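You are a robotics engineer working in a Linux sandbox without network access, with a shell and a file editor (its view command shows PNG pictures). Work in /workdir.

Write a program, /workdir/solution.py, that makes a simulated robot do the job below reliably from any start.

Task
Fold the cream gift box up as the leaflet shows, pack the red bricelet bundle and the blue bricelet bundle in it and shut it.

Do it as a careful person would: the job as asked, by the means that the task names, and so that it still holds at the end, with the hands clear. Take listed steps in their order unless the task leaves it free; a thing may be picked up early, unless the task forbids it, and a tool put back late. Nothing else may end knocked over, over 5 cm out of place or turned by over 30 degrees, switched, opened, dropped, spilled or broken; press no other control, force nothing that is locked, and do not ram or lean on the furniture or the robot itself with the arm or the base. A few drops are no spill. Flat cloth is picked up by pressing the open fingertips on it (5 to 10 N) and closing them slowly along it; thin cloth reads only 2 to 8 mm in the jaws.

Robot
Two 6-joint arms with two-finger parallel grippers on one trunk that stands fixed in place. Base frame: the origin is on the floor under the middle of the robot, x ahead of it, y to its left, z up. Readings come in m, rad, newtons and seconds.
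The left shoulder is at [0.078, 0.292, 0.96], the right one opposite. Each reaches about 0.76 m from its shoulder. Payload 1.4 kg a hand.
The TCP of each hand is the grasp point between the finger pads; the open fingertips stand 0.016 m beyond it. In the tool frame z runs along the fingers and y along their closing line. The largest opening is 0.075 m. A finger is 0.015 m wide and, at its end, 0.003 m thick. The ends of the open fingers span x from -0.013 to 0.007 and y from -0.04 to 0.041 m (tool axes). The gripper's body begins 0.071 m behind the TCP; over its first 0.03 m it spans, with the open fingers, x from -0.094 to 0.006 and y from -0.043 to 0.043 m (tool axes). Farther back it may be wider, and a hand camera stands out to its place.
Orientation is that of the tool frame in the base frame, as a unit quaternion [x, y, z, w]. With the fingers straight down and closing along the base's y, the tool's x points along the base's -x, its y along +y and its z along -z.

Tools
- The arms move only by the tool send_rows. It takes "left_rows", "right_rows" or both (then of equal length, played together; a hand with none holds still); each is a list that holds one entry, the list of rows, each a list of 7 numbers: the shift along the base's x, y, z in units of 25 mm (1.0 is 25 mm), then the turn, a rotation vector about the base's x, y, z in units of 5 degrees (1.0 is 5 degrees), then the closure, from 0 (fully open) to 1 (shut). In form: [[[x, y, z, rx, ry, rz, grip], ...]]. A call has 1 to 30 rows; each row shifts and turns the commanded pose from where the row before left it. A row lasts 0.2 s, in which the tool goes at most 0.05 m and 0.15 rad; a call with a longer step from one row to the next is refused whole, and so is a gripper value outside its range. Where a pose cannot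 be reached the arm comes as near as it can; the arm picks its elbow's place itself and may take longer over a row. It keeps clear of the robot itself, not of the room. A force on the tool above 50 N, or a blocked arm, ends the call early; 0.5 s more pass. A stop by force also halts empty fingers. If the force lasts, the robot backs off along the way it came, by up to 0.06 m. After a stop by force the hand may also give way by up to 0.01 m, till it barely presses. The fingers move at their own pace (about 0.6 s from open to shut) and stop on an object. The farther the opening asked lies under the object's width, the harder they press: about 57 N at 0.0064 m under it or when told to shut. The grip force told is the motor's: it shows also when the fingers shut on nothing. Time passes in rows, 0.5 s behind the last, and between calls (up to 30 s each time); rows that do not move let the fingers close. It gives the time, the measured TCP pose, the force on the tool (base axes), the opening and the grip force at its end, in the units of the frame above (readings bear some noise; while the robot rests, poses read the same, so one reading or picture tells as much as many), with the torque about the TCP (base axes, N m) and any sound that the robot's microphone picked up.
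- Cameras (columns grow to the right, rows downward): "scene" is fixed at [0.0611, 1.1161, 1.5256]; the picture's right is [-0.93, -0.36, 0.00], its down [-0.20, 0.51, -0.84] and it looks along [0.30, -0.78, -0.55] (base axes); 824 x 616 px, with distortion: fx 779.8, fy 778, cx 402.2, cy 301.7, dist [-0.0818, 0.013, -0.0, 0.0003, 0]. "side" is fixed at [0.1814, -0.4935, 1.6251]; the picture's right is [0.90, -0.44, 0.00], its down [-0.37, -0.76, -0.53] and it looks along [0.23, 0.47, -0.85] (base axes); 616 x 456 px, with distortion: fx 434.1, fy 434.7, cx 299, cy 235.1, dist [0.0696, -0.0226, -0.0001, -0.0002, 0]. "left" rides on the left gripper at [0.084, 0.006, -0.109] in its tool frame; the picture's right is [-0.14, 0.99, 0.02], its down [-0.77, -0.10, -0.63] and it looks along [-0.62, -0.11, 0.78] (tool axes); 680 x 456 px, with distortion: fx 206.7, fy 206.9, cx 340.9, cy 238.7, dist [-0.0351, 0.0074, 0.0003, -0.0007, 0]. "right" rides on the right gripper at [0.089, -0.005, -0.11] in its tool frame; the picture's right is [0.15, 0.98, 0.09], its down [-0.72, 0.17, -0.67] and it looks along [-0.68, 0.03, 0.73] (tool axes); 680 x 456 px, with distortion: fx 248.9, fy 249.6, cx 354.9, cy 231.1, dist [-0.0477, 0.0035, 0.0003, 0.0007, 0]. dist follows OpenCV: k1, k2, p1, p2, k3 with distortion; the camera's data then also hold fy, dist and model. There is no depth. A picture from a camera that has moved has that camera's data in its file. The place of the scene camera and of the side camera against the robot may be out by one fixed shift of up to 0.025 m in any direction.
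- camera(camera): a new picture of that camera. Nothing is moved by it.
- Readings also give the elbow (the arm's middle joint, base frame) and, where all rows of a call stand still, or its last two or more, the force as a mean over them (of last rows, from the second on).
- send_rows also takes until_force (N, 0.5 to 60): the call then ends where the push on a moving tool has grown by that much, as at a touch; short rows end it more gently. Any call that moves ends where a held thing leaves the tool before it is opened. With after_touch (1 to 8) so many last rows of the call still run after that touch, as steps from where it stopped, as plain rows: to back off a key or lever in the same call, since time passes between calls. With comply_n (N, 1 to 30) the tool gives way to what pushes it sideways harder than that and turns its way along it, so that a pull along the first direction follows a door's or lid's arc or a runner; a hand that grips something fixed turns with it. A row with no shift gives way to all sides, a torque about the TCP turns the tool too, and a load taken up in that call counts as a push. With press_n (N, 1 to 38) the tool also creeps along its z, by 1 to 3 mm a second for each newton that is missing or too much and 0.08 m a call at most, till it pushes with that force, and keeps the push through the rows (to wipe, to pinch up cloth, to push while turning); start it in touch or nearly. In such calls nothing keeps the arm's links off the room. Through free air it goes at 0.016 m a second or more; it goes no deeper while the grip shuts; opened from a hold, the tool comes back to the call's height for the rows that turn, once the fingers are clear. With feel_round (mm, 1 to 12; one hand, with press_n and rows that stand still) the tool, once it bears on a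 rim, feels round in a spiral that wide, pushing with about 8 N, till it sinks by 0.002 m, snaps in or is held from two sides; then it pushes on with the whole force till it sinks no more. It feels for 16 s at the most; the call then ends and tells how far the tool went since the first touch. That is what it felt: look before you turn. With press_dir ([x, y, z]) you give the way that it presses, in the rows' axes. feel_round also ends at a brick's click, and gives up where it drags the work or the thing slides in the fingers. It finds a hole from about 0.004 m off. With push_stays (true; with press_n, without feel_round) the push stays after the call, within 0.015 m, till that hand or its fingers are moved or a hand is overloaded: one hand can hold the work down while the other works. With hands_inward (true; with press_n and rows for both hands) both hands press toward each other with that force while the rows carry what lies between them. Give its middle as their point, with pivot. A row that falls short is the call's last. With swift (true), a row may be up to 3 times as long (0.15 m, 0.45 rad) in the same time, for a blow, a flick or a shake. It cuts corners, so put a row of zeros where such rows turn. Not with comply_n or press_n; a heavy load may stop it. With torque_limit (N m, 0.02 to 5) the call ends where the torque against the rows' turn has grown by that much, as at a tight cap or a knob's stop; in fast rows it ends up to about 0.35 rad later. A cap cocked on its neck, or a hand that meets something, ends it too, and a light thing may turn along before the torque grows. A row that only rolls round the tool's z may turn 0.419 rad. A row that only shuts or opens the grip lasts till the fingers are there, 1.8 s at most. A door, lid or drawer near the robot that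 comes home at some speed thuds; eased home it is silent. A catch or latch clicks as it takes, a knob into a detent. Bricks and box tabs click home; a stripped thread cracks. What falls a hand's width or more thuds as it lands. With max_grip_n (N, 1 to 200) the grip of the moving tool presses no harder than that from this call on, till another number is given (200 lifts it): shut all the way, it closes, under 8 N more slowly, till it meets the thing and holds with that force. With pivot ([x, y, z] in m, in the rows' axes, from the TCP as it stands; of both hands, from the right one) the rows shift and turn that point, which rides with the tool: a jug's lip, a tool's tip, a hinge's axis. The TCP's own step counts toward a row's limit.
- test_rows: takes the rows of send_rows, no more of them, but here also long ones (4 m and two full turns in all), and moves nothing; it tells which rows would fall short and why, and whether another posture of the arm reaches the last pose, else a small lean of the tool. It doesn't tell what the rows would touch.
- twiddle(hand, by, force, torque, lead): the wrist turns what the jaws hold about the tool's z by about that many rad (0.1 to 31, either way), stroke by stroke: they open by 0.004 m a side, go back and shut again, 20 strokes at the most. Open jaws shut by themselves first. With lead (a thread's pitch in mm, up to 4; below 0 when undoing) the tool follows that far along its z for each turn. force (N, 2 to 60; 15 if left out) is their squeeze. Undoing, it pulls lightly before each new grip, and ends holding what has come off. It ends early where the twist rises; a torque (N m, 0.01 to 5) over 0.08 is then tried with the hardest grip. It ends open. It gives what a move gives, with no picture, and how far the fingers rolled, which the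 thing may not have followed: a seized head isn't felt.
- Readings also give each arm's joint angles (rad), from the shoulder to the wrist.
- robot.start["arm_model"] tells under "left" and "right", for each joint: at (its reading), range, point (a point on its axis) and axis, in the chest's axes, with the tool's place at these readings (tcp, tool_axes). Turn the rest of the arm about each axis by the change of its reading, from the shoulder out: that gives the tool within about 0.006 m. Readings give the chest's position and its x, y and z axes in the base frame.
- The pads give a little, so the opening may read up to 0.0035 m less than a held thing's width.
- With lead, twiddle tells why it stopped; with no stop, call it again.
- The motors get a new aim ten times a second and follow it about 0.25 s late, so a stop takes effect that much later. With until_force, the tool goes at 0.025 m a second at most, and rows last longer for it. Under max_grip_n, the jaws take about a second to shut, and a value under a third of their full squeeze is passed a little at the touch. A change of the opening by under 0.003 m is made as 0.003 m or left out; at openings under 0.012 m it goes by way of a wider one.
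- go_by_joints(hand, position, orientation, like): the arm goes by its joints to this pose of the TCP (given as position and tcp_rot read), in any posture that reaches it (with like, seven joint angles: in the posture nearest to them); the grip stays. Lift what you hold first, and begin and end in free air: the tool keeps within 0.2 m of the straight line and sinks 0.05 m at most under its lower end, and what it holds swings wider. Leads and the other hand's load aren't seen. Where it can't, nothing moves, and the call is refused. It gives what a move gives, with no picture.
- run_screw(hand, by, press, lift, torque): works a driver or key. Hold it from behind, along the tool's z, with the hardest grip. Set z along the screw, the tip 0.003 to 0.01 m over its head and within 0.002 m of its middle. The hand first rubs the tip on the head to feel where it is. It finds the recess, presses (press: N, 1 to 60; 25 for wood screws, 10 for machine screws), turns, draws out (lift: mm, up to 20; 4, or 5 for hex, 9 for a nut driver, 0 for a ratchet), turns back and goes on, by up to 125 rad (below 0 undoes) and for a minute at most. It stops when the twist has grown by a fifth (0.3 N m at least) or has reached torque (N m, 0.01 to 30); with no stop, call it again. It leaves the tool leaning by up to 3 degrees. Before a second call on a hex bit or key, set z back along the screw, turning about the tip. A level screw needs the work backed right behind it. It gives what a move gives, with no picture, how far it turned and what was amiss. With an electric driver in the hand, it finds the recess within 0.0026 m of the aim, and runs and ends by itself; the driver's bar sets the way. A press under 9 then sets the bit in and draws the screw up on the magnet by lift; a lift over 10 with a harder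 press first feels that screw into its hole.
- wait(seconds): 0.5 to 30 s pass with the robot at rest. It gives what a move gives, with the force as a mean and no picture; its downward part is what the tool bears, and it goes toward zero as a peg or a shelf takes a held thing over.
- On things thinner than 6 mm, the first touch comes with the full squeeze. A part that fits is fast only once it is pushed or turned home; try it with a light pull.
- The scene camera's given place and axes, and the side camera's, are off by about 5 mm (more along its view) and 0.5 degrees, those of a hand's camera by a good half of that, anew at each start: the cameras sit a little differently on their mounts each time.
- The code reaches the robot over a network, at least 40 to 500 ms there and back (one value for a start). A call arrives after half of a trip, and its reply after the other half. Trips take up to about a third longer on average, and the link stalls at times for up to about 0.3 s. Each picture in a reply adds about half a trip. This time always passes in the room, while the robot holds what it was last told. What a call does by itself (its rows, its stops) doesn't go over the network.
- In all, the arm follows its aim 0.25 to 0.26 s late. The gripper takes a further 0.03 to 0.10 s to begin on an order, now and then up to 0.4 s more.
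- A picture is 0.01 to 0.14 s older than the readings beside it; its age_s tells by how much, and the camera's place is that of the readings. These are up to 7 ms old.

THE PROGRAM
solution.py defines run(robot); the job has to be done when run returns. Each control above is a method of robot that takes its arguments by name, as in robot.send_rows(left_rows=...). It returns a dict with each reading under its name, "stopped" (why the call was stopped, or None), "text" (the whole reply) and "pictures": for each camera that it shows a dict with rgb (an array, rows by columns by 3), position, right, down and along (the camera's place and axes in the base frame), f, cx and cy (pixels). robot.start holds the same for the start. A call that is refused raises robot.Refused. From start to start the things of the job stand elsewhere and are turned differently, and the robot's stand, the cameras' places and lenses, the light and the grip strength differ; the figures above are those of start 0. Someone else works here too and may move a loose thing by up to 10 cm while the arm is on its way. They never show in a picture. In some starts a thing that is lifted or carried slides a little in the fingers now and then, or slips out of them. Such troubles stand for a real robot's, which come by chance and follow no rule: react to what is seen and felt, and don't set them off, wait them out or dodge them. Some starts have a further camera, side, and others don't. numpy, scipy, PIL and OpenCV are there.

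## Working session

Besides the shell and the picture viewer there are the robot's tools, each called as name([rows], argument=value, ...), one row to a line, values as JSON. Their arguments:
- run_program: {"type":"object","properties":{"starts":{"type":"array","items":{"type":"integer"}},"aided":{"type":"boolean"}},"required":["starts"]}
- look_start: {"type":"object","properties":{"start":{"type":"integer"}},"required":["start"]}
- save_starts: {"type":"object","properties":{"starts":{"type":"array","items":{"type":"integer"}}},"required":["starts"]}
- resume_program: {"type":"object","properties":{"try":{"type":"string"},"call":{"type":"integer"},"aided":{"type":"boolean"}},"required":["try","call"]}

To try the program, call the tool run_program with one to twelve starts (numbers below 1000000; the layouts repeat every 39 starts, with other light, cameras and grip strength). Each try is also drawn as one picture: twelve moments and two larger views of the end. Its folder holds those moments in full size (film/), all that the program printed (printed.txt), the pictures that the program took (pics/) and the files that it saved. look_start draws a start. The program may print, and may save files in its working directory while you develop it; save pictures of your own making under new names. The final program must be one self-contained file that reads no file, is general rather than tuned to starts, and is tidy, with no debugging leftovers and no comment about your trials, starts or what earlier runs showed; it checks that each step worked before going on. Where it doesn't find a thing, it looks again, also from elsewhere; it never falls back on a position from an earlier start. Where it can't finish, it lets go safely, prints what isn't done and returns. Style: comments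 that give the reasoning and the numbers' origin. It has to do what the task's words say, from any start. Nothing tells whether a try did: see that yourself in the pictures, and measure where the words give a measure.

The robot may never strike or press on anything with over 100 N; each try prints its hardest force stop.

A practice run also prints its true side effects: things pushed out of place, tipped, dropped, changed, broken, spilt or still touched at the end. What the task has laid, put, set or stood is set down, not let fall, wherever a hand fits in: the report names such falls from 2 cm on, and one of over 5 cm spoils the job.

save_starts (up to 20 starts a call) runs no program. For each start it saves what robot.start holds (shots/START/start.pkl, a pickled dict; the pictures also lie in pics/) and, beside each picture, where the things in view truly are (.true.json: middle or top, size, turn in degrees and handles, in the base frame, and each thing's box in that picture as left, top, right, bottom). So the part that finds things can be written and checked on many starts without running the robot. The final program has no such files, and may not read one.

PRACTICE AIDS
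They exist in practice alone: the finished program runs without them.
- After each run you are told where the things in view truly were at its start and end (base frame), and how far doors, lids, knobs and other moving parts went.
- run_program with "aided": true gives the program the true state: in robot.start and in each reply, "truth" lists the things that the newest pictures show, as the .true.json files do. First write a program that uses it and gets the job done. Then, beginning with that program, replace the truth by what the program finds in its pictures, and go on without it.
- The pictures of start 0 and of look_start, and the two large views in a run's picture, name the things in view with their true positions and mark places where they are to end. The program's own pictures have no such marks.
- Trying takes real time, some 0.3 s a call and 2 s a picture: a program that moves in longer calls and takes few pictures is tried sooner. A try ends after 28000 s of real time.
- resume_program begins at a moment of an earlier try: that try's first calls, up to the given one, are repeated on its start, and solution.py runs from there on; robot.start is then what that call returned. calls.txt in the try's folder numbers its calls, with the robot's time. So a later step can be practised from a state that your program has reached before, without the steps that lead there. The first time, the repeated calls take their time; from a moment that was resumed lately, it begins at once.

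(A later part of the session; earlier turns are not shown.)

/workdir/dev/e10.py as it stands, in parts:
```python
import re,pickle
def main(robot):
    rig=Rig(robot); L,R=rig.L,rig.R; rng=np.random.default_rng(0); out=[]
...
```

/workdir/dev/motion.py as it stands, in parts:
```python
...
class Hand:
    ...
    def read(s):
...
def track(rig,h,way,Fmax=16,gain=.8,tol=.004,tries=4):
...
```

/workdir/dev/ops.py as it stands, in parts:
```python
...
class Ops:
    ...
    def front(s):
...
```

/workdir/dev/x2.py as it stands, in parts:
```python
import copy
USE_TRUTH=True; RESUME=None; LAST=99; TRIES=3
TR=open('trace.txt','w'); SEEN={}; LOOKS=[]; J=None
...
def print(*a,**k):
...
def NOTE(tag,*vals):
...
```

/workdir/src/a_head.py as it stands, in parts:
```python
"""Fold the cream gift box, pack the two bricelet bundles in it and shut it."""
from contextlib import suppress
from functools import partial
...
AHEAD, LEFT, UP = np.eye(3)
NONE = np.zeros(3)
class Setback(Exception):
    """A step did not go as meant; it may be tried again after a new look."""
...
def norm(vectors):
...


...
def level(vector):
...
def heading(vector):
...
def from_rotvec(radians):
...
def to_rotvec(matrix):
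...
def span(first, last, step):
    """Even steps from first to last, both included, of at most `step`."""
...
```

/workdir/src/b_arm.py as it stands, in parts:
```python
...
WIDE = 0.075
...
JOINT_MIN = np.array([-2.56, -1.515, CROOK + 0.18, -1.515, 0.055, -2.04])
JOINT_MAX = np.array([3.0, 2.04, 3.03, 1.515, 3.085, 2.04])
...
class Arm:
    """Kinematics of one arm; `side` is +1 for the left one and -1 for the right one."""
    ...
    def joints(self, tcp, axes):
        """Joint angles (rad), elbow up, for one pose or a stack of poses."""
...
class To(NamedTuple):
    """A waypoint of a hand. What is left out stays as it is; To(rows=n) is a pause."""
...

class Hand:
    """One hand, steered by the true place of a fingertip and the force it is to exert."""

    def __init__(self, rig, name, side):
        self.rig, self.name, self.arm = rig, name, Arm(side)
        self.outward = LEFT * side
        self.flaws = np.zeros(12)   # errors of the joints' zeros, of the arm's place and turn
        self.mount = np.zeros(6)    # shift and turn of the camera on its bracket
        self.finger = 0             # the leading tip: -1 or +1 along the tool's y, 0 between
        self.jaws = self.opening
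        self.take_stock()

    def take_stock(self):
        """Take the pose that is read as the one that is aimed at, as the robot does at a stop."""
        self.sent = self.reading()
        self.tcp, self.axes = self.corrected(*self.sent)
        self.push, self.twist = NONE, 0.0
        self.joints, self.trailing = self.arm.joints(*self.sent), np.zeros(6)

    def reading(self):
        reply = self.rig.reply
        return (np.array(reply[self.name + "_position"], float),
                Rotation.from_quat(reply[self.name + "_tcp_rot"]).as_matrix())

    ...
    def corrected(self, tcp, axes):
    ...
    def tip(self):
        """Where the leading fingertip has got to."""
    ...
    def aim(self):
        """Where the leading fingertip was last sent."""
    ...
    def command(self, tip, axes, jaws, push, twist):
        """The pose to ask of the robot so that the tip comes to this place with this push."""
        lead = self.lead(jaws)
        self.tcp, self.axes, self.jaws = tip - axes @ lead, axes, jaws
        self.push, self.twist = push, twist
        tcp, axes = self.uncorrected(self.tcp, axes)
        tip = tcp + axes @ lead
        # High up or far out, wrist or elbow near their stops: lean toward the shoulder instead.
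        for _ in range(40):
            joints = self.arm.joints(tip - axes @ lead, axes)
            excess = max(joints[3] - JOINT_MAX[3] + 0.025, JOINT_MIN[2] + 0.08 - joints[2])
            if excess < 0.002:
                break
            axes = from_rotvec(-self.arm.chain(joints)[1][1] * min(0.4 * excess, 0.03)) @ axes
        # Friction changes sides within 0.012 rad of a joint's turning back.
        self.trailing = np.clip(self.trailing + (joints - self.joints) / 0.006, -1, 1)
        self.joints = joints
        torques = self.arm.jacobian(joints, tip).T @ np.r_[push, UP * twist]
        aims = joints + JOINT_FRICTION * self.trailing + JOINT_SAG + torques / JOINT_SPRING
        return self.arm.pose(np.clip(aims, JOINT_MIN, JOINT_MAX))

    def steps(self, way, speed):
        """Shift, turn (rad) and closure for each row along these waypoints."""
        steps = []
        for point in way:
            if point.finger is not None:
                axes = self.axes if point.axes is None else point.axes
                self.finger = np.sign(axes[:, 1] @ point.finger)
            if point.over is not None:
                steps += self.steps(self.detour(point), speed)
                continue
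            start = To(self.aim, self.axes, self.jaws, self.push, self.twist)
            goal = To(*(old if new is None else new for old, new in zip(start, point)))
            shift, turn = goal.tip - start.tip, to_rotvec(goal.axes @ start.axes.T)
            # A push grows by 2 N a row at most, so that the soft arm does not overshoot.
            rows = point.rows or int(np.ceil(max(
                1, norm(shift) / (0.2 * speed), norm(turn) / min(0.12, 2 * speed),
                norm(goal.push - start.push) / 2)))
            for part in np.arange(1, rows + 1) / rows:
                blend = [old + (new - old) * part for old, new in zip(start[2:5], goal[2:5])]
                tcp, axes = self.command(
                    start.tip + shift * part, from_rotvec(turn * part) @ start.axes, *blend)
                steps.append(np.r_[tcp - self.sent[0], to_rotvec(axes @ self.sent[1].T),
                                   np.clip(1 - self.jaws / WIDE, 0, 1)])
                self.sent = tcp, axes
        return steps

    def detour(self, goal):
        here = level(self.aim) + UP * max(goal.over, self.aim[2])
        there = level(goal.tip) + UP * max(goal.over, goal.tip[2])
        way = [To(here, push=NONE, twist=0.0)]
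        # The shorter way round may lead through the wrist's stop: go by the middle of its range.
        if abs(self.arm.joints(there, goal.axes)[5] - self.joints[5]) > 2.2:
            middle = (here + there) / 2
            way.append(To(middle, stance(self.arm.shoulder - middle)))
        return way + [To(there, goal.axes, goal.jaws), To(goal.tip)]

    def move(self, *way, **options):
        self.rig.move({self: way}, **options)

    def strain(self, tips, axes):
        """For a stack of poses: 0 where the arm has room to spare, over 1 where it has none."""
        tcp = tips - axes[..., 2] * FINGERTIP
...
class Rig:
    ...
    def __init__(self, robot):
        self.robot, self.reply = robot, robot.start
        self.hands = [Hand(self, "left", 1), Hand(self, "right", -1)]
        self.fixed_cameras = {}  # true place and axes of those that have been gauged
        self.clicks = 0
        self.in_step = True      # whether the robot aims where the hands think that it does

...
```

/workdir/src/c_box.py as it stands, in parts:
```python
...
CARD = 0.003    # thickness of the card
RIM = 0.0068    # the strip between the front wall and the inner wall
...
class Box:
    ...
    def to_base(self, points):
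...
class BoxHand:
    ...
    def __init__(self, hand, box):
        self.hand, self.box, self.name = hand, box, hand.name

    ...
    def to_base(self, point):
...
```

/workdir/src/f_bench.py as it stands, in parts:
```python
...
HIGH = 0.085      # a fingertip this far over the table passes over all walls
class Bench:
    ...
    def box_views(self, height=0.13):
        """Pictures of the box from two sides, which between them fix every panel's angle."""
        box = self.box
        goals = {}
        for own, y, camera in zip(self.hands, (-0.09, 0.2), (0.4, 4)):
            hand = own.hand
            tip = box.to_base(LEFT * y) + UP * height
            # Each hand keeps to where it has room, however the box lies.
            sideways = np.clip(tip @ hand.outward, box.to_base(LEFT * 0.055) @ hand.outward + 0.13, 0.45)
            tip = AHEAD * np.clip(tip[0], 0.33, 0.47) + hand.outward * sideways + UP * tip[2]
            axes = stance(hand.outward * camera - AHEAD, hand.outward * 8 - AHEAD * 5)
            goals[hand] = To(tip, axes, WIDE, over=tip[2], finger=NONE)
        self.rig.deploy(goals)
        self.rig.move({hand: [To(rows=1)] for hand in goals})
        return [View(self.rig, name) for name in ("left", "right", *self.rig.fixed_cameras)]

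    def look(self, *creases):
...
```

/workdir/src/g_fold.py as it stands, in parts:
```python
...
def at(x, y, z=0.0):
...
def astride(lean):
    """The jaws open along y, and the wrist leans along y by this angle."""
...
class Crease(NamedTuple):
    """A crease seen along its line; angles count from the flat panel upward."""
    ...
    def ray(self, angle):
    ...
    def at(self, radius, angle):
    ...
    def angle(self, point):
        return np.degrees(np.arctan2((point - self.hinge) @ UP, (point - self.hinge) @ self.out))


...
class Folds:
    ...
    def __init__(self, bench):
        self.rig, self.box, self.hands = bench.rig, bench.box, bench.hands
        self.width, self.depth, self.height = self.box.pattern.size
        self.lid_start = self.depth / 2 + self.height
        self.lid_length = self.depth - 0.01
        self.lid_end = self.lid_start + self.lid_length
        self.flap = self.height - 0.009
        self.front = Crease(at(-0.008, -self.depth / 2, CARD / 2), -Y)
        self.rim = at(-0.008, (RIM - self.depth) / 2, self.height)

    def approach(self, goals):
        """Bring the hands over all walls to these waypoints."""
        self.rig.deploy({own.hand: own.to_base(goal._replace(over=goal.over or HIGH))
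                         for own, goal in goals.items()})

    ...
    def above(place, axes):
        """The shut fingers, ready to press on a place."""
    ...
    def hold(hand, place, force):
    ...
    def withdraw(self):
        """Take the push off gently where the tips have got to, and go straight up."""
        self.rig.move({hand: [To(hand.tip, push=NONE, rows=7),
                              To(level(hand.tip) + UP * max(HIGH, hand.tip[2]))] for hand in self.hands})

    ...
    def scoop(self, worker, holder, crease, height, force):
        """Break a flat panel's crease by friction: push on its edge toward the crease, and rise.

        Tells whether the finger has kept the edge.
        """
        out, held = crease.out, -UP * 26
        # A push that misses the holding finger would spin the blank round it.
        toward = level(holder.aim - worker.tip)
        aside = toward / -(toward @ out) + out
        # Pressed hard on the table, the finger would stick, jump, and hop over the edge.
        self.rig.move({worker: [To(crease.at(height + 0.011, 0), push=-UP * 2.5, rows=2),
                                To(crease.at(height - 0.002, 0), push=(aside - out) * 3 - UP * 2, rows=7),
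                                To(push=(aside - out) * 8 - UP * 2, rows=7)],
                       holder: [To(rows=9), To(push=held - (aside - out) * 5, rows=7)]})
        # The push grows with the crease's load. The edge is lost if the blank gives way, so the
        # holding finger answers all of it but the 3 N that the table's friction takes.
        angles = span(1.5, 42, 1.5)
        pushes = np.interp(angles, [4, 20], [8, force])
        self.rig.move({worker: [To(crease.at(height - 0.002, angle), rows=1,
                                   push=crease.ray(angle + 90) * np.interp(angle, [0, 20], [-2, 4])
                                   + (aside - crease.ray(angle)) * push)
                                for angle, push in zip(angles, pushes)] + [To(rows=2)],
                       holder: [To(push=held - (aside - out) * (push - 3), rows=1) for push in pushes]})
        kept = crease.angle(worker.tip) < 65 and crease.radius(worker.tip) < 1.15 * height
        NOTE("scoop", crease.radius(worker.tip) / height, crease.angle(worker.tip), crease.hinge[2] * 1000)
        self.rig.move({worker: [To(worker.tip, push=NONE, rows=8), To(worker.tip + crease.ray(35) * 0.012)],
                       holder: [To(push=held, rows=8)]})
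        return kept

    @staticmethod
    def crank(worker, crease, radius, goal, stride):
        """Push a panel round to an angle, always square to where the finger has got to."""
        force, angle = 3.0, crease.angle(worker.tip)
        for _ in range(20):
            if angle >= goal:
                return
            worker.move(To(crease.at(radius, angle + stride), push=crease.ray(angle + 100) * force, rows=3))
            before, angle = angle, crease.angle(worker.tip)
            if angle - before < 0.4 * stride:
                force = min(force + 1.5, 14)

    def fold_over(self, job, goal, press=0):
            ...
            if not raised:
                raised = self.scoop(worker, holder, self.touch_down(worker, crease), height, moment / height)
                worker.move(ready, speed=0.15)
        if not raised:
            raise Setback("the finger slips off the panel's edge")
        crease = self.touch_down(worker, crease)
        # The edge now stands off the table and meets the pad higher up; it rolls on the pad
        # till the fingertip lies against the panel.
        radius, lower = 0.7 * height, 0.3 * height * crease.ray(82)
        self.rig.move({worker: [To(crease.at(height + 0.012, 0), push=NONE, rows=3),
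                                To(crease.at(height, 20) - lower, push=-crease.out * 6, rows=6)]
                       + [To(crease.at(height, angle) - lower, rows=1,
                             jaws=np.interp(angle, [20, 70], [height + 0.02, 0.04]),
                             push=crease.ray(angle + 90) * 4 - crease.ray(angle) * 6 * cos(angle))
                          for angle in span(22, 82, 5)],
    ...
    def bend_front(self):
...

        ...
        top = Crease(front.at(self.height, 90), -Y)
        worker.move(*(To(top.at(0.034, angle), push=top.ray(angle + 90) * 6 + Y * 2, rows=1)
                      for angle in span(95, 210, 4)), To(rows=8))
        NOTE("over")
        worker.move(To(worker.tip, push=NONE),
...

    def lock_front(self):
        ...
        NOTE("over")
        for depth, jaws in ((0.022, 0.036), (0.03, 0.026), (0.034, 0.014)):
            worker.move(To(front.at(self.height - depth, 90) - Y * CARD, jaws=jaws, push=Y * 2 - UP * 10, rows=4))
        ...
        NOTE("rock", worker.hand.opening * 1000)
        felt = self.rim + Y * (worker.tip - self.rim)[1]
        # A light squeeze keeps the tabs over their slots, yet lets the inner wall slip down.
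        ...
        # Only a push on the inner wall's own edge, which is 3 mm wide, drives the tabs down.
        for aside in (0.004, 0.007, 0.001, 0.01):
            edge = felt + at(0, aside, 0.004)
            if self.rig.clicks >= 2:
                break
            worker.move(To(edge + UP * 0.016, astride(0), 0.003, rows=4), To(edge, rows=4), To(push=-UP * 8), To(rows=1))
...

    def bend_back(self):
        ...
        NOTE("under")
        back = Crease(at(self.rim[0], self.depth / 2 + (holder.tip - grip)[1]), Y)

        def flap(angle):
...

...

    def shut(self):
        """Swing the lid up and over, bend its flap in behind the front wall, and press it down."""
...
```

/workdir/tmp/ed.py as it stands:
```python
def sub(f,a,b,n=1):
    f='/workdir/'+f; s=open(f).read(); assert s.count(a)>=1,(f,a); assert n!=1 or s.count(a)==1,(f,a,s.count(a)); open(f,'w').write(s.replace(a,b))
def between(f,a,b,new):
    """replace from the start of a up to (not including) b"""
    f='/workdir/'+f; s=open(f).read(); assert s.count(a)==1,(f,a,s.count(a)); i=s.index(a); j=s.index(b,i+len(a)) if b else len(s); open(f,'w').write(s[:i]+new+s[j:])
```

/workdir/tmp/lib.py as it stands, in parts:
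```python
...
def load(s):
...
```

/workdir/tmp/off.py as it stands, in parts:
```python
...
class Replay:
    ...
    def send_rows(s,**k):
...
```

```bash
cd /workdir && for s in 0 1; do awk '/^== 6/{f=1} /^== 8/{f=0} f' runs/080_start$s/trace.txt | grep -v -E "press|light" | cut -c1-130; done
```

```text
== 6 the front wall up #302
#313 look q0.32 420,-157,0 |  | d0,0,0
#324 look q0.33 420,-149,-1 |  | d1,0,1
#327 tilt 2.2 | nW=88 | d-2,-1,-0 t4 | -9,-209,7 -87,13,45
#332 up  | front=90 rim=7 inner=6 | d-2,-2,-0 | -6,-72,85 -3,31,-4
#334 over  | rim=52 inner=10 | d-2,-2,-0 | -6,-64,52 -4,30,-4
#343 look q0.39 417,-151,-2 front~50 rim~30 inner~0 | front=51 rim=27 inner=2 | d1,-1,-0
  >> the front wall up: not yet as it should be
#350 look q0.38 416,-151,-2 front~50 rim~30 inner~0 |  | d2,-1,0
#353 tilt 2.2 |  | d0,-3,0 t4 | -10,-206,9 -85,12,47
#358 up  | front=80 rim=34 | d1,-4,0 | -6,-70,86 -1,31,-4
#360 over  | rim=86 inner=9 | d1,-4,0 | -5,-66,45 -3,30,-4
#369 look q0.37 417,-154,-2 front~52 rim~30 inner~0 | front=52 rim=48 inner=2 | d0,-1,-0
== 7 the inner wall's tabs home #369
#373 up  | front=90 | d0,-1,-0 | -9,-78,37 -7,31,-4
#374 over  | rim=87 inner=10 | d0,-1,-0 | -9,-78,39 -7,31,-4
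#377 tuck 18.5 | rim=93 inner=68 nW=91 nFE=90 fFE=90 | d0,-1,-0 | -11,-77,13 -6,31,-4
#378 rock 13.4 | rim=76 inner=95 | d0,-1,-0 | -9,-75,15 -7,31,-4
#379 rock 13.2 | rim=72 inner=99 | d0,-1,-0 | -10,-73,15 -7,31,-4
#382 slip 13.9 |  | d0,-1,-0 | -14,-74,7 -6,31,-4
#384 open  | front=52 rim=56 inner=59 | d0,-1,-0 | -4,-72,74 -7,31,-4
#404 look q0.42 416,-154,-2 front~50 rim~60 inner~42 | rim=52 inner=59 | d1,0,0
  >> the inner wall's tabs home: not yet as it should be
#411 look q0.41 416,-155,-2 front~50 rim~60 inner~42 |  | d1,0,0
#415 up  | front=87 | d1,0,0 | -7,-79,38 -6,32,-4
#416 over  | front=91 | d1,0,0 | -8,-77,35 -6,32,-4
#419 tuck 15.4 | rim=74 inner=96 nFE=90 fFE=90 | d1,0,0 | -13,-78,5 -6,32,-4
#420 rock 8.8 | rim=68 inner=112 | d1,0,0 | -12,-76,6 -6,32,-4
#421 rock 8.4 | rim=71 inner=109 | d1,0,0 | -13,-75,6 -6,32,-4
  >>    HEARD 424 click, click
#424 slip 9.2 | rim=80 inner=101 | d1,0,0 | -15,-75,1 -5,32,-4
#426 open  |  | d1,0,0 | -7,-75,73 -6,32,-4
#434 look q0.38 416,-155,-2 front~88 rim~90 inner~63 |  | d1,0,0
== 6 the front wall up #305
#316 look q0.35 412,-166,-4 |  | d-1,0,-1
#319 tilt 2.1 |  | d-5,-1,-1 t3 | -17,-219,10 -88,13,47
#324 up  | front=87 rim=7 inner=6 | d-4,-1,-1 | -11,-85,88 -4,38,-3
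#326 over  | front=75 rim=92 inner=15 | d-4,-1,-1 | -11,-61,44 -4,38,-3
#335 look q0.39 410,-166,-5 front~48 rim~30 inner~0 | front=49 rim=52 inner=2 | d-2,-1,-0
== 7 the inner wall's tabs home #335
#339 up  | front=90 | d0,-3,-0 | -15,-90,40 -4,37,-3
#340 over  | rim=93 inner=7 | d0,-3,-0 | -15,-89,39 -4,37,-3
  >> the inner wall's tabs home: a move ended early (stopped in row 4 (right hand): the held thing left the tool; the commanded po
  >>    HEARD 350 thud
#363 look q0.44 347,-183,2 front~48 rim~60 inner~21 | front=51 rim=57 inner=25 nFE=89 fFE=90 | d-3,0,-1
#374 look q0.41 412,-184,-2 |  | d-1,2,0
#378 up  | front=87 | d-1,1,0 | -15,-89,40 -6,40,-3
#379 over  | front=90 rim=76 inner=29 | d0,1,0 | -14,-86,39 -6,40,-3
#382 tuck 17.3 | rim=85 inner=78 | d0,1,0 | -16,-86,15 -6,39,-4
#383 rock 8.9 | rim=69 inner=111 | d0,1,0 | -15,-85,16 -6,39,-3
#384 rock 8.5 | rim=73 inner=107 | d0,1,0 | -15,-84,16 -6,39,-3
  >>    HEARD 387 click, click
#387 slip 9.5 | rim=81 inner=100 | d0,1,0 | -20,-85,9 -6,39,-4
#389 open  |  | d0,1,0 | -11,-85,78 -6,39,-3
#397 look q0.41 413,-181,-2 front~84 rim~90 inner~105 |  | d-1,-2,0
```

```bash
cd /workdir && python3 tmp/lv2.py 080_start1 340 350; python3 - <<'E'
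import pickle
L=pickle.load(open('/workdir/runs/080_start1/log.pkl','rb'))
for i,(n,k,r) in enumerate(L):
    if r.get('stopped'): print(i,list(k),r['text'][:330].replace('\n',' / '))
    if 'short by' in r.get('text',''): print(i,list(k),r['text'][:500].replace('\n',' / '))
E
head -12 runs/080_start1/trace.txt
```

```text
#340 t784 box 0,0,0 |r -14,-86,39 -14,-44,40 w42 F-5,-5,2 |l -4,40,-3 w0 F0,0,25 | lfe=92 wt=93 fw=91 iw=7 lbe=94 ls=90 rfe=92 rs=91 rbe=91 
#341 t786 box 0,0,0 |r -14,-88,26 -14,-52,26 w36 F1,-1,9 |l -4,40,-3 w0 F-1,2,26 | wt=98 iw=26 
#342 t788 box 0,0,0 |r -14,-89,19 -14,-63,20 w26 F0,0,2 |l 1,33,4 w0 F2,0,4 | iw=48 stopped in row 4 (right hand): the held thing left the tool; the commanded pose is now the measured one
#343 t792 box 0,0,0 |r -14,-89,19 -14,-63,20 w26 F0,1,2 |l -7,34,5 8,34,5 w15 F-2,2,1 |  
#344 t795 box 0,0,0 |r -14,-96,19 -14,-55,20 w41 F0,0,2 |l -7,34,5 8,34,5 w15 F-2,1,2 | lfe=90 wt=96 fw=88 iw=40 rfe=90 
#345 t797 box -4,-6,0 t7 |r -14,-88,62 -14,-47,63 w41 F-3,0,-4 |l -9,49,36 6,49,36 w15 F-2,1,-3 | wt=83 fw=82 iw=35 l=3 bw=3 
#346 t798 box -4,-10,0 t14 |r -13,-85,112 -12,-44,113 w41 F-1,0,-2 |l -7,51,83 8,51,83 w15 F0,1,-2 | wt=81 fw=79 
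#347 t800 box -3,-14,0 t21 |r -13,-80,161 -12,-39,162 w41 F-1,0,-3 |l -8,55,135 7,55,135 w15 F5,-4,-1 | fw=74 
#348 t802 box -3,-14,0 t21 |r -13,-80,162 -12,-39,162 w41 F-1,-1,-2 |l -112,417,194 -114,432,195 w15 F6,-1,1 |  
#349 t803 box -62,-26,6 t25 |r -12,-80,193 -12,-39,193 w41 F4,1,1 |l -8,432,194 -8,447,195 w15 F4,-1,2 | wt=77 fw=66 iw=32 
#350 t804 box -64,-20,6 |r 66,-111,131 38,-42,137 w75 F-5,1,-1 |l -7,425,194 -7,440,195 w15 F5,-3,1 | wt=57 fw=51 iw=25 l=-0 bw=0 
107 ['right_rows', 'left_rows'] time: 232.2 / left_position: [0.4789, 0.1593, 0.7585] / left_tcp_rot: [-0.079, 0.953, -0.274, -0.105] / left_wrist_force: [3.4, 1.4, 1.0] / left_wrist_torque: [-0.07, -0.01, -0.02] / left_gripper_width: 0.0 / left_finger_force: 46.4 / left_joint angles: [0.096, 1.199, 0.0, 1.005, 1.061, 0.988, 0.223] / left_elbow: [0.3251, 0.2741, 1.0559] / right
342 ['right_rows'] time: 787.6 / left_position: [0.4102, -0.1278, 0.7581] / left_tcp_rot: [0.72, 0.616, -0.24, 0.21] / left_wrist_force: [1.9, 0.3, 3.9] / left_wrist_torque: [-0.06, -0.01, 0.0] / left_gripper_width: 0.0 / left_finger_force: 42.2 / left_joint angles: [0.791, 1.059, 0.0, 1.178, 0.475, 1.068, -0.824] / left_elbow: [0.236, 0.122, 1.089] / right_positio
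727 ['left_rows'] time: 1596.2 / left_position: [0.3458, -0.3941, 0.8172] / left_tcp_rot: [0.203, 0.622, -0.616, 0.438] / left_wrist_force: [-4.1, 9.3, 10.1] / left_wrist_torque: [-0.07, -0.03, -0.01] / left_gripper_width: 0.0 / left_finger_force: 44.6 / left_joint angles: [1.11, 1.733, 0.0, 0.483, -0.794, 1.414, 0.66] / left_elbow: [0.185, 0.049, 0.917] / left hand out of reach, approached as far as the arm can: row 17 (row 17: the arm would meet the robot's body; short by 0.005 m and 0.017 rad) / right_position: [0.3679, -0.4347, 
#72 survey 171,174,49 172,174 scene side 4,-1,-1 3,-1,-1 |  | d0,0,-0 | 170,-224,170 -197,441,171
== 0 the near side wall up #72
#78 grip 48.8 |  | d0,0,-0 | 170,-224,170 -222,444,2
#80 above 48.8 |  | d0,0,-0 | 170,-224,170 -288,503,16
#81 down 48.8 |  | d0,0,-0 | 170,-224,170 -289,503,3
#90 look q0.35 423,-8,-22 |  | d1,0,-0
#101 look q0.34 433,140,-5 |  | d2,0,0
  >> the near side wall up: a move ended early (stopped in row 9 (left hand): the arm was blocked (hand on something outside); the commanded pose is now the measured one)
#121 look q0.33 433,145,-4 nW~0 nFE~5 nBE~0 |  | d1,0,0
#127 scoop 0.787 24.9 -0.838 | nW=19 | d4,-3,1 | -121,-22,16 42,21,-7
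#134 pressed -178 0.771 | nW=5 | d4,-3,1 | -48,-32,-2 47,22,-5
#143 look q0.34 437,143,-2 nW~4 nFE~0 nBE~0 |  | d0,-1,-1
```

```bash
cd /workdir && cat tmp/lag.py; python3 tmp/lv2.py 080_start1 103 107
```

```text
exec(open('/workdir/tmp/off.py').read())
for run in sys.argv[1:]:
    L=pickle.load(open(f'/workdir/runs/{run}/log.pkl','rb')); rd=lambda r,h:[np.array(r[h+'_position']),Rotation.from_quat(r[h+'_tcp_rot']).as_matrix()]
    C={h:rd(L[0][2],h) for h in('left','right')}; ok=[]; prev=L[0][2]
    for i,(n,k,r) in enumerate(L):
        if n=='go_by_joints': C[k['hand']]=rd(r,k['hand'])
        if n!='send_rows': continue
        st=r['stopped']; last=int(st.split()[3]) if st else 99
        for h in C:
            if h+'_rows' not in k: continue
            c0=C[h][0].copy()
            for row in k[h+'_rows'][0][:last]: C[h]=[C[h][0]+np.array(row[:3])*.025,from_rotvec(np.radians(row[3:6])*5)@C[h][1]]
            p,R=rd(prev if st else r,h); A=Arm(1 if h=='left' else -1); dq=A.joints(*C[h])-A.joints(p,R); e=(int(abs(dq).max()*1000),' '.join(str(int(x*100)) for x in dq),h[0],i)
            if st: print('STOP',st[11:32],e); C[h]=rd(r,h)
            else: ok.append(e)
        if st: C={h:rd(r,h) for h in C}
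        prev=r
    print(sorted(ok)[::-1][:10])
#103 t220 box 0,0,0 |r -79,-13,16 -148,-13,10 w69 F0,-1,1 |l 48,21,16 w0 F-1,0,2 |  
#104 t224 box 0,0,0 |r -79,-13,16 -148,-13,10 w69 F1,1,2 |l 46,23,-3 w0 F-5,1,28 |  
#105 t226 box 0,0,0 |r -80,-12,6 -148,-13,-1 w69 F2,0,8 |l 46,23,-4 w0 F-3,1,28 |  
#106 t230 box 0,0,0 |r -61,-13,7 -130,-13,-1 w70 F-12,-7,2 |l 43,23,-4 w0 F3,1,28 |  
#107 t232 box 0,0,0 |r -66,-16,7 -135,-16,1 w69 F-2,0,-1 |l 43,17,2 w0 F3,2,1 |  stopped in row 9 (left hand): the arm was blocked (hand on something outside); the commanded pose is now the measured one
```

```bash
cd /workdir && cat > tmp/lag.py <<'E'
exec(open('/workdir/tmp/off.py').read())
ok=[]
for d in sorted(sum((glob.glob(f'/workdir/runs/{p}*') for p in sys.argv[1:]),[])):
    L=pickle.load(open(d+'/log.pkl','rb')); rd=lambda r,h:[np.array(r[h+'_position']),Rotation.from_quat(r[h+'_tcp_rot']).as_matrix()]
    C={h:rd(L[0][2],h) for h in('left','right')}; prev=L[0][2]
    for i,(n,k,r) in enumerate(L):
        if n=='go_by_joints': C[k['hand']]=rd(r,k['hand'])
        if n!='send_rows': continue
        st=r['stopped']; last=int(st.split()[3]) if st else 99
        for h in C:
            if h+'_rows' not in k: continue
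            rows=k[h+'_rows'][0][:last]
            for row in rows: C[h]=[C[h][0]+np.array(row[:3])*.025,from_rotvec(np.radians(row[3:6])*5)@C[h][1]]
            p,R=rd(prev if st else r,h); A=Arm(1 if h=='left' else -1); dq=A.joints(*C[h])-A.joints(p,R); e=(int(norm(C[h][0]-p)*1000),int(norm(to_rotvec(C[h][1]@R.T))*1000),int(abs(dq).max()*1000),' '.join(str(int(x*100)) for x in dq),h[0],d.split('/')[-1],i,round(float(norm(np.array(rows[-1][:3]))*25),1))
            if st:
                if 'blocked' in st and h in st: print('STOP',st[11:32],e)
            else: ok.append(e)
        if st: C={h:rd(r,h) for h in C}
        prev=r
for j in range(3):
    print('--'); [print(e) for e in sorted(ok,key=lambda e:-e[j])[:5]]
E
python3 tmp/lag.py 069 07 08
```

```text
STOP row 1 (right hand): t (144, 476, 289, '-7 -5 -8 -28 13 -10', 'r', '071_start9', 6, 32.5)
STOP row 1 (right hand): t (161, 525, 328, '-5 0 -14 -32 2 -12', 'r', '071_start9', 45, 27.8)
STOP row 16 (left hand): t (216, 679, 397, '6 19 8 39 2 -6', 'l', '071_start9', 71, 0.0)
STOP row 1 (right hand): t (153, 511, 268, '0 1 -18 -26 -11 -10', 'r', '071_start9', 98, 25.1)
STOP row 2 (left hand): th (142, 406, 189, '3 16 9 10 18 -4', 'l', '075_start9', 63, 2.3)
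STOP row 9 (left hand): th (121, 320, 231, '1 16 8 -2 23 -5', 'l', '080_start1', 107, 2.7)
--
(491, 31, 1376, '0 -34 -102 137 1 -2', 'l', '069_start9', 92, 10.0)
(391, 31, 1261, '0 -22 -102 126 1 -2', 'l', '069_start9', 91, 10.0)
(291, 31, 1118, '0 -8 -102 111 1 -2', 'l', '069_start9', 90, 10.0)
(215, 614, 305, '0 16 11 30 20 -8', 'r', '080_start2', 442, 17.0)
(213, 607, 291, '0 15 13 29 19 -6', 'r', '076_start9', 255, 17.0)
--
(208, 656, 387, '5 18 7 38 -4 -5', 'l', '071_start9', 97, 0.0)
(207, 655, 385, '5 18 8 38 -1 -4', 'l', '071_start9', 83, 0.0)
(207, 646, 374, '6 17 7 37 -5 -5', 'l', '071_start9', 110, 0.0)
(205, 643, 368, '5 18 7 36 -9 -5', 'l', '071_start9', 130, 0.0)
(202, 639, 367, '6 18 8 36 5 -4', 'l', '071_start9', 64, 0.0)
--
(491, 31, 1376, '0 -34 -102 137 1 -2', 'l', '069_start9', 92, 10.0)
(391, 31, 1261, '0 -22 -102 126 1 -2', 'l', '069_start9', 91, 10.0)
(291, 31, 1118, '0 -8 -102 111 1 -2', 'l', '069_start9', 90, 10.0)
(191, 31, 604, '0 -23 -35 60 1 -2', 'l', '069_start9', 89, 10.0)
(87, 144, 452, '9 25 18 -45 2 -5', 'r', '080_start3', 357, 24.4)
```

```bash
cd /workdir && python3 - <<'E'
exec(open('tmp/ed.py').read())
B='src/b_arm.py'
between(B,'        self.jaws = self.opening\n        self.take_stock()','    def reading(self)','''        self.jaws = self.opening
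        self.sent = self.take_stock()  # the pose that the robot aims at

    def take_stock(self):
        """Mean the hand to be where it is, without any push. Gives that pose."""
        self.tcp, self.axes = self.corrected(*self.reading())
        self.push, self.twist = NONE, 0.0
        self.joints, self.trailing = self.arm.joints(*self.reading()), np.zeros(6)
        return Pose(*self.reading(), self.jaws)

''')
sub(B,'''class Hand:''','''class Pose(NamedTuple):
    """What a hand is told, as the robot reckons it."""
    tcp: np.ndarray
    axes: np.ndarray
    jaws: float


class Hand:''')
sub(B,'return self.arm.pose(np.clip(aims, JOINT_MIN, JOINT_MAX))','return Pose(*self.arm.pose(np.clip(aims, JOINT_MIN, JOINT_MAX)), jaws)')
sub(B,'''    def steps(self, way, speed):
        """Shift, turn (rad) and closure for each row along these waypoints."""
        steps = []
''','''    def track(self, way, speed):
        """The pose for each row along these waypoints."""
        poses = []
''')
sub(B,'steps += self.steps(self.detour(point), speed)','poses += self.track(self.detour(point), speed)')
between(B,'                tcp, axes = self.command(','    def detour','''                poses.append(self.command(start.tip + shift * part, from_rotvec(turn * part) @ start.axes, *blend))
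        return poses

''')
between(B,'        self.in_step = True      # whether','',
'''        self.in_step = True      # whether the robot aims exactly where the hands think it does

    def move(self, ways, speed=0.1, **options):
        """Lead one hand or both, together, along their waypoints."""
        tracks = {hand: hand.track(way, speed) for hand, way in ways.items()}
        self.play([{hand: track[min(row, len(track) - 1)] for hand, track in tracks.items()}
                   for row in range(max(map(len, tracks.values())))], **options)

    def deploy(self, goals):
        """Send each hand to a waypoint; the one that goes farther outward first, to make room."""
        for hand in sorted(goals, key=lambda hand: (hand.aim - goals[hand].tip) @ hand.outward):
            hand.move(goals[hand], speed=0.18)

    def play(self, goals, stride=0.048, patience=2, **options):
        """Send rows through these poses. A row is at most `stride` long, and three times that in rad."""
        while goals:
            rows, passed = {hand: [] for hand in goals[0]}, []
            while goals and len(passed) < 30:
                steps = {hand: (pose.tcp - hand.sent.tcp, to_rotvec(pose.axes @ hand.sent.axes.T))
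                         for hand, pose in goals[0].items()}
                part = stride / max(stride, *(max(norm(shift), norm(turn) / 3) for shift, turn in steps.values()))
                for hand, (shift, turn) in steps.items():
                    hand.sent = Pose(hand.sent.tcp + part * shift, from_rotvec(part * turn) @ hand.sent.axes,
                                     goals[0][hand].jaws)
                    rows[hand].append(np.r_[part * shift / 0.025, part * np.degrees(turn) / 5,
                                            np.clip(1 - hand.sent.jaws / WIDE, 0, 1)].tolist())
                passed.append({hand: hand.sent for hand in steps})
                goals = goals[1:] if part == 1 else goals
            before = {hand: hand.reading() for hand in self.hands}
            self.reply = self.robot.send_rows(**{hand.name + "_rows": [own] for hand, own in rows.items()}, **options)
            self.clicks += str(self.reply.get("heard")).count("click")
            trouble = self.reply["stopped"] or "".join(re.findall(r".*short by.*", self.reply["text"]))
            if not trouble:
                continue
            row = min(map(int, re.findall(r"row (\\d+)", trouble)), default=len(passed))
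            meant = {hand: passed[row - 1].get(hand, hand.sent) for hand in self.hands}
            self.in_step = False
            for hand in self.hands:
                # A stop puts both aims where the hands then are, and a hand that pressed springs back.
                stopped_at = before[hand] if norm(hand.push) > 17 else hand.reading()
                hand.sent = Pose(*stopped_at, hand.jaws) if self.reply["stopped"] else meant[hand]
            # The robot may take a push that is meant for a blocked arm, and card that gives
            # way between the jaws for a dropped load. Then the move goes on.
            if not (patience and re.search("blocked|left the tool", trouble)
                    and any(norm(hand.push) > 3 for hand in rows)):
                raise Setback(trouble)
            patience -= 1
            NOTE("fix", "resume")
            self.play([meant], GENTLE_STRIDE, patience)
            goals = passed[row:] + goals

    def relax(self):
        """Take off all pushes where the tips have got to."""
        self.play([{hand: hand.take_stock() for hand in self.hands}], GENTLE_STRIDE)

    def free_hands(self, height):
        """Let go and rise. The jaws open fully first, since springy card would cling to them."""
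        for _ in range(3):
            with suppress(Setback, self.robot.Refused):
                self.relax()
                self.move({hand: [To(jaws=WIDE if hand.opening > 0.001 else 0.0, rows=5, finger=NONE), To(rows=3),
                                  To(level(hand.tcp) + UP * max(height, hand.aim[2]), rows=12)]
                           for hand in self.hands}, max_grip_n=200)
                return self.regain_step()

    def regain_step(self):
        """In free air: make sure of the robot's aims again. A move by joints sets them anew."""
        for hand in self.hands:
            if not self.in_step or norm(hand.tip - hand.aim) > 0.008:
                NOTE("fix", "step", norm(hand.tip - hand.aim) * 1000)
                tcp, axes = hand.reading()
                self.reply = self.robot.go_by_joints(
                    hand=hand.name, position=(tcp + hand.outward * 0.02).tolist(),
                    orientation=Rotation.from_matrix(axes).as_quat().tolist(),
                    like=self.reply[hand.name + "_joint angles"])
                hand.sent = hand.take_stock()
        self.in_step = True

''')
sub('src/a_head.py','from contextlib','import re\nfrom contextlib')
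C='src/c_box.py'
between(C,'    def steps(self, way, speed):','','''    def move(self, *way, **options):
        self.hand.move(*map(self.to_base, way), **options)


''')
sub(C,'self.hand, self.box, self.name = hand, box, hand.name','self.hand, self.box = hand, box')
G='src/g_fold.py'
sub(G,'self.rig.move({','self.together({',0)
sub(G,'''    def approach(self''','''    def together(self, ways, **options):
        self.rig.move({own.hand: map(own.to_base, way) for own, way in ways.items()}, **options)

    def approach(self''')
sub(G,'return np.degrees(np.arctan2((point - self.hinge) @ UP, (point - self.hinge) @ self.out))','return 90 - heading([(point - self.hinge) @ UP, (point - self.hinge) @ self.out])')
between(G,'''        angles = span(1.5, 42, 1.5)''','''        NOTE("scoop"''','''        angle, lift, push = 0.0, -1.5, 8.0
        for _ in range(22):
            if angle < 46:
                push = min(push + 1.2, force)
                self.together({worker: [To(crease.at(height - 0.002, angle + 5), rows=2,
                                           push=crease.ray(angle + 90) * lift + (aside - crease.ray(angle)) * push)],
                               holder: [To(push=held - (aside - out) * (push - 3), rows=2)]})
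                before, angle = angle, crease.angle(worker.tip)
                lift += 0.8 if angle - before < 4 else 0.0
        kept = 30 < angle < 75 and crease.radius(worker.tip) < 1.15 * height
''')
sub(G,'crease.angle(worker.tip), crease.hinge[2] * 1000)','crease.angle(worker.tip), crease.hinge[2] * 1000, lift)')
sub(G,'def crank(worker, crease, radius, goal, stride):','def crank(worker, crease, radius, goal, stride, steady=NONE):')
sub(G,'push=crease.ray(angle + 100) * force, rows=3))','push=crease.ray(angle + 100) * force + steady, rows=3))')
sub(G,'radius, lower = 0.7 * height, 0.3 * height * crease.ray(82)','radius, lower = height - 0.016, 0.016 * crease.ray(82)')
between(G,'''        worker.move(*(To(top.at(0.034, angle), push=top.ray''','''        NOTE("over")''','''        self.crank(worker, top, 0.036, 188, 15, Y * 3)
        worker.move(To(rows=8))
''')
between(G,'''        for depth, jaws in ((0.022, 0.036)''','''        felt = self.rim''','''        for depth, jaws in ((0.022, 0.036), (0.03, 0.026)):
            worker.move(To(front.at(self.height - depth, 90) - Y * CARD, jaws=jaws, push=Y * 2 - UP * 10, rows=4))
        # The tabs scrape over the floor; rocking the wall outward lifts them on to their slots.
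        for rock in (5, 8, 11):
            worker.move(To(front.at(0.013, 90) - Y * CARD, astride(0), 0.014, Y * 2 - UP * 10, rows=5, finger=-Y))
            NOTE("tuck", worker.hand.opening * 1000)
            worker.move(To(level(self.rim) + UP * worker.tip[2], jaws=0.0, push=-UP * 4, rows=2, finger=NONE),
                        To(rows=4), To(axes=astride(-rock), push=NONE, rows=4), To(rows=2))
            worker.move(To(axes=astride(2), rows=4))
            NOTE("rock", worker.hand.opening * 1000)
            if worker.hand.opening < RIM + CARD:
                break
            worker.move(To(jaws=0.024, push=-UP * 10, rows=5))
''')
sub(G,'''        for aside in (0.004, 0.007, 0.001, 0.01):
            edge = felt + at(0, aside, 0.004)
            if self.rig.clicks >= 2:
''','''        for aside in (0.004, 0.007, 0.001):
            edge = felt + at(0, aside, 0.004)
            if self.rig.clicks >= 2:
''')
between(G,'    def shut(self):','','''    def raise_lid(self):
        """Hold the box by its rim, and set a finger under the lid. Gives the back wall's crease."""
        front_hand, back_hand = self.hands
        grip = self.rim - UP * 0.015
        self.approach({front_hand: To(grip + UP * 0.035, astride(0), 0.03, over=0.1, finger=NONE)})
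        # Shutting the jaws on the front wall draws it exactly under the fingertips.
        front_hand.move(To(grip), To(jaws=0.0, rows=4), To(rows=1), speed=0.06)
        self.box.centre = self.box.to_base(Y * (front_hand.tip - grip)[1])
        front_hand.move(To(jaws=0.03, rows=4))
        self.approach({front_hand: self.above(self.rim, astride(-35))})
        self.hold(front_hand, self.rim, 10)
        # Lifted by the foot of its flap, the lid stays high enough for the finger to get under it.
        back, length = self.back, self.height + self.lid_length
        back_hand.move(To(back.at(length, 3), push=-Y * 2.5),
                       *(To(back.at(length, angle), push=back.ray(angle + 90) * 0.5 - back.ray(angle) * 2.5, rows=1)
                         for angle in span(5, 50, 2)),
                       To(back.at(length + 0.02, 47), push=NONE), speed=0.05)
        NOTE("lifted")
        back_hand.move(*(To(back.at(length + 0.04, angle)) for angle in span(42, 2, 12)))

    def shut(self):
        """Swing the lid up and over, bend its flap in behind the front wall, and press it down."""
        front_hand, back_hand = self.hands
        back, hinge = self.back, Crease(self.back.at(self.height, 90), Y)
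        radius, clear = self.lid_length - 0.042, self.rim + at(0, -0.05, 0.025)
        self.approach({front_hand: To(clear, astride(-35), 0.0, over=HIGH, finger=NONE),
                       back_hand: To(back.at(self.height + self.lid_length + 0.045, 2), astride(45), 0.0, finger=NONE)})
        # A lid that already leans over the box needs so little force that the box stays unheld.
        if self.box.folds["back"] + self.box.folds["lid"] < 105:
            self.raise_lid()
        back_hand.move(To(back.at(self.height + radius + 0.022, 2), push=-Y),
                       *(To(back.at(self.height + radius + np.interp(angle, [0, 50], [0.02, 0]), angle),
                            push=back.ray(angle + 90), rows=1) for angle in span(2, 89, 3)))
        NOTE("up")
        back_hand.move(*(To(hinge.at(radius, angle), astride(np.interp(angle, [90, 135], [45, 55])),
                            push=hinge.ray(angle + 90) * 1.5, rows=1) for angle in span(93, 144, 3)))
        NOTE("lid")

        def on_flap(angle, outside, depth=0.55 * self.flap):
            return hinge.at(self.lid_length + outside, angle) + hinge.ray(angle + 90) * depth

        # One finger goes before the flap and the other on the lid, which frees the other hand
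        # to back the box up.
        front_hand.move(To(front_hand.tip, push=NONE, rows=5), To(front_hand.tip + UP * 0.018), To(clear),
                        To(on_flap(145, 0.08, -0.005), finger=-Y),
                        To(on_flap(145, 0.06, -0.005), astride(5), 1.3 * self.flap),
                        To(on_flap(145, 0.03, 0.01)), To(on_flap(148, 0.03)))
        NOTE("straddle")
        stop = back.at(self.height - 0.018, 90) + Y * 0.005
        back_hand.move(To(back_hand.aim + hinge.ray(45) * 0.03, push=NONE),
                       To(stop + at(0, 0.03, 0.05), astride(25)), To(stop + Y * 0.025), To(stop, push=-Y * 2))
        front_hand.move(To(on_flap(149, 0.005), push=-hinge.ray(149)), speed=0.03)
        # The flap has to stand at about 107 degrees: at 95 it lands on the rim, and past 120 it
        # loses its spring. With the give of both arms, the finger then reads 15 mm under the lid.
        angle, force = 149.0, 1.0
        for _ in range(45):
            # With the finger still 10 mm over the rim, the flap's edge is 8 mm under it.
            if front_hand.tip[2] > self.height + CARD + 0.01:
                self.together({front_hand: [To(on_flap(angle, -0.012), astride(154 - angle), rows=2,
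                                               push=hinge.ray(angle + 90) - hinge.ray(angle) * force)],
                               back_hand: [To(push=-Y * max(2, 0.85 * force), rows=2)]})
                under = (on_flap(angle, 0) + Y * (back_hand.tip - stop)[1] - front_hand.tip) @ hinge.ray(angle)
                NOTE("bend", angle, force, under * 1000)
                force = np.clip(force + np.clip(150 * (0.015 - under), -0.6, 0.8), 0, 11)
                angle += 2 if under > 0.013 or force == 11 else 0
        NOTE("in")
        # The outer finger lets go of the flap; it comes down on the rim when the lid is level.
        self.together({front_hand: [To(jaws=WIDE, push=-UP * 1.5, rows=6, finger=Y),
                                    To(self.rim + at(0, WIDE, CARD), astride(2), rows=10)],
                       back_hand: [To(push=-Y, rows=4)]})
        # Nothing stops the lid from sinking into the box, so it is pressed no harder than needed.
        for force in span(2.5, 10, 1):
            if front_hand.tip[2] > self.height + CARD / 2:
                front_hand.move(To(push=-UP * force))
        front_hand.move(To(rows=10))
        NOTE("pressed")
        back_hand.move(To(stop + Y * 0.03, push=NONE), speed=0.03)
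        self.withdraw()

''')
sub(G,'''        self.rim = at(''','''        self.back = Crease(at(-0.008, self.depth / 2), Y)
        self.rim = at(''')
sub(G,'''        back = Crease(at(self.rim[0], self.depth / 2 + (holder.tip - grip)[1]), Y)
''','''        self.box.centre, back = self.box.to_base(Y * (holder.tip - grip)[1]), self.back
''')
sub('src/f_bench.py','''        self.rig.move({hand: [To(rows=1)] for hand in goals})
''','''        self.rig.move({hand: [To(rows=1)] for hand in goals})
        self.rig.regain_step()
''')
E
grep -n "\.sent" src/*.py | grep -v b_arm; python3 - <<'E'
import pickle
L=pickle.load(open('/workdir/runs/080_start1/log.pkl','rb')); print([k for k in L[5][2]])
E
sed -i "s/RESUME=None/RESUME='080_start2'/" dev/x2.py; sh mk.sh x2
```

```text
['stopped', 'text', 'time', 'left_position', 'left_tcp_rot', 'left_wrist_force', 'left_mean force', 'left_wrist_torque', 'left_gripper_width', 'left_finger_force', 'left_joint angles', 'left_elbow', 'right_position', 'right_tcp_rot', 'right_wrist_force', 'right_mean force', 'right_wrist_torque', 'right_gripper_width', 'right_finger_force', 'right_joint angles', 'right_elbow', "left joints allow a turn about the tool's z of", 'chest position', 'chest axes', 'truth', 'pictures']
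```

resume_program(try="080_start2", call=72, aided=true)

```text
start 2: the program ran to its end; ended at 188 s after 0 calls; force stops 0; side effects: none; picture: runs/081_start2/film.png
truly, at the start (base frame, m): cream gift box middle [0.373, 0.091, 0.733], turned 39.0 degrees; bricelet bundle middle [0.514, -0.223, 0.744], turned 11.0 degrees; cream gift box inside top [0.372, 0.092, 0.735], turned 39.0 degrees; bricelet bundle middle [0.431, 0.522, 0.744], turned -150.0 degrees; cream gift box right lid wing middle [0.313, 0.325, 0.733], turned to 0.0 degrees (shut 90.0, open 0.0); cream gift box left front ear middle [0.359, -0.068, 0.733], turned to -0.0 degrees (shut 90.0, open 0.0); cream gift box right back ear middle [0.389, 0.246, 0.733], turned to 0.0 degrees (shut 90.0, open 0.0); cream gift box left side middle [0.286, 0.022, 0.733], turned to 0.0 degrees (shut 90.0, open 0.0); cream gift box lid middle [0.237, 0.26, 0.733], turned to -0.0 degrees (shut 90.0, open 0.0); cream gift box front wall middle [0.442, 0.005, 0.733], turned to -0.0 degrees (shut 90.0, open 0.0); cream gift box wall top middle [0.459, -0.016, 0.733], turned to -0.0 degrees (shut 90.0, open 0.0); cream gift box back wall middle [0.303, 0.177, 0.733], turned to -0.0 degrees (shut 90.0, open 0.0); cream gift box inner wall middle [0.475, -0.036, 0.733], turned to 0.0 degrees (shut 90.0, open 0.0); cream gift box lid flap middle [0.174, 0.338, 0.733], turned to 0.0 degrees (shut 90.0, open 0.0); cream gift box right side middle [0.459, 0.16, 0.733], turned to 0.0 degrees (shut 90.0, open 0.0); cream gift box left lid wing middle [0.157, 0.199, 0.733], turned to 0.0 degrees (shut 90.0, open 0.0)
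truly, at the end (base frame, m): cream gift box middle [0.373, 0.091, 0.733], turned 39.0 degrees; bricelet bundle middle [0.514, -0.223, 0.744], turned 11.0 degrees; cream gift box inside top [0.372, 0.092, 0.735], turned 39.0 degrees; bricelet bundle middle [0.431, 0.522, 0.744], turned -150.0 degrees; cream gift box inner wall middle [0.475, -0.036, 0.733], turned to 0.0 degrees (shut 90.0, open 0.0); cream gift box left front ear middle [0.359, -0.068, 0.733], turned to -0.0 degrees (shut 90.0, open 0.0); cream gift box wall top middle [0.459, -0.016, 0.733], turned to -0.0 degrees (shut 90.0, open 0.0); cream gift box right lid wing middle [0.313, 0.325, 0.733], turned to 0.0 degrees (shut 90.0, open 0.0); cream gift box front wall middle [0.442, 0.005, 0.733], turned to -0.0 degrees (shut 90.0, open 0.0); cream gift box right back ear middle [0.389, 0.246, 0.733], turned to 0.0 degrees (shut 90.0, open 0.0); cream gift box right front ear middle [0.531, 0.071, 0.733], turned to -0.0 degrees (shut 90.0, open 0.0); cream gift box left side middle [0.286, 0.022, 0.733], turned to 0.0 degrees (shut 90.0, open 0.0); cream gift box lid flap middle [0.174, 0.338, 0.733], turned to 0.0 degrees (shut 90.0, open 0.0); cream gift box lid middle [0.237, 0.26, 0.733], turned to -0.0 degrees (shut 90.0, open 0.0); apple middle [0.83, -0.283, 0.766], turned -65.0 degrees; cream gift box right side middle [0.459, 0.16, 0.733], turned to 0.0 degrees (shut 90.0, open 0.0)
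truly, parts that move: cream gift box right lid wing turns from 90 (shut) to 0 (open) degrees: 0 at the start, 0 to 0 on the way, 0 at the end; cream gift box left front ear turns from 90 (shut) to 0 (open) degrees: -0 at the start, -0 to -0 on the way, -0 at the end; cream gift box right back ear turns from 90 (shut) to 0 (open) degrees: 0 at the start, 0 to 0 on the way, 0 at the end; cream gift box left side turns from 90 (shut) to 0 (open) degrees: 0 at the start, 0 to 0 on the way, 0 at the end; cream gift box lid turns from 90 (shut) to 0 (open) degrees: -0 at the start, -0 to -0 on the way, -0 at the end; cream gift box front wall turns from 90 (shut) to 0 (open) degrees: -0 at the start, -0 to -0 on the way, -0 at the end; cream gift box wall top turns from 90 (shut) to 0 (open) degrees: -0 at the start, -0 to -0 on the way, -0 at the end; cream gift box back wall turns from 90 (shut) to 0 (open) degrees: -0 at the start, -0 to -0 on the way, -0 at the end
NONE),
    ~~~~~~~~~^^^^^^^^^^^^^^^^^^^^^^^^^^^^^^^^^^^^^^^^^^^^^^^^^^^^^^^^^^^^^^^^^^^^^^^^^^^^^^^^^^^
              To(rows=1), speed=0.2)
              ^^^^^^^^^^^^^^^^^^^^^^
  File "solution.py", line 309, in move
    self.rig.move({self: way}, **options)
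    ~~~~~~~~~~~~~^^^^^^^^^^^^^^^^^^^^^^^^
  File "solution.py", line 356, in move
    self.play([{hand: track[min(row, len(track) - 1)] for hand, track in tracks.items()}
    ~~~~~~~~~^^^^^^^^^^^^^^^^^^^^^^^^^^^^^^^^^^^^^^^^^^^^^^^^^^^^^^^^^^^^^^^^^^^^^^^^^^^
               for row in range(max(map(len, tracks.values())))], **options)
               ^^^^^^^^^^^^^^^^^^^^^^^^^^^^^^^^^^^^^^^^^^^^^^^^^^^^^^^^^^^^^
  File "solution.py", line 369, in play
    steps = {hand: (pose.tcp - hand.sent.tcp, to_rotvec(pose.axes @ hand.sent.axes.T))
                               ^^^^^^^^^^^^^
AttributeError: 'tuple' object has no attribute 'tcp'
```

```bash
cd /workdir && python3 tmp/sum.py 081; grep -E "scoop|pressed|rock|tuck|over|bend|fix| in " runs/081*/trace.txt | cut -c1-110 | head -70
```

```text
  File "solution.py", line 309, in move
  File "solution.py", line 356, in move
    self.play([{hand: track[min(row, len(track) - 1)] for hand, track in tracks.items()}
               for row in range(max(map(len, tracks.values())))], **options)
  File "solution.py", line 369, in playTraceback (most recent call last):
  File "/workdir/tmp/sum.py", line 11, in <module>
    elif w[1]=='survey': out.append(p[0].split(' ',2)[2])
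         ~^^^
IndexError: list index out of range
```

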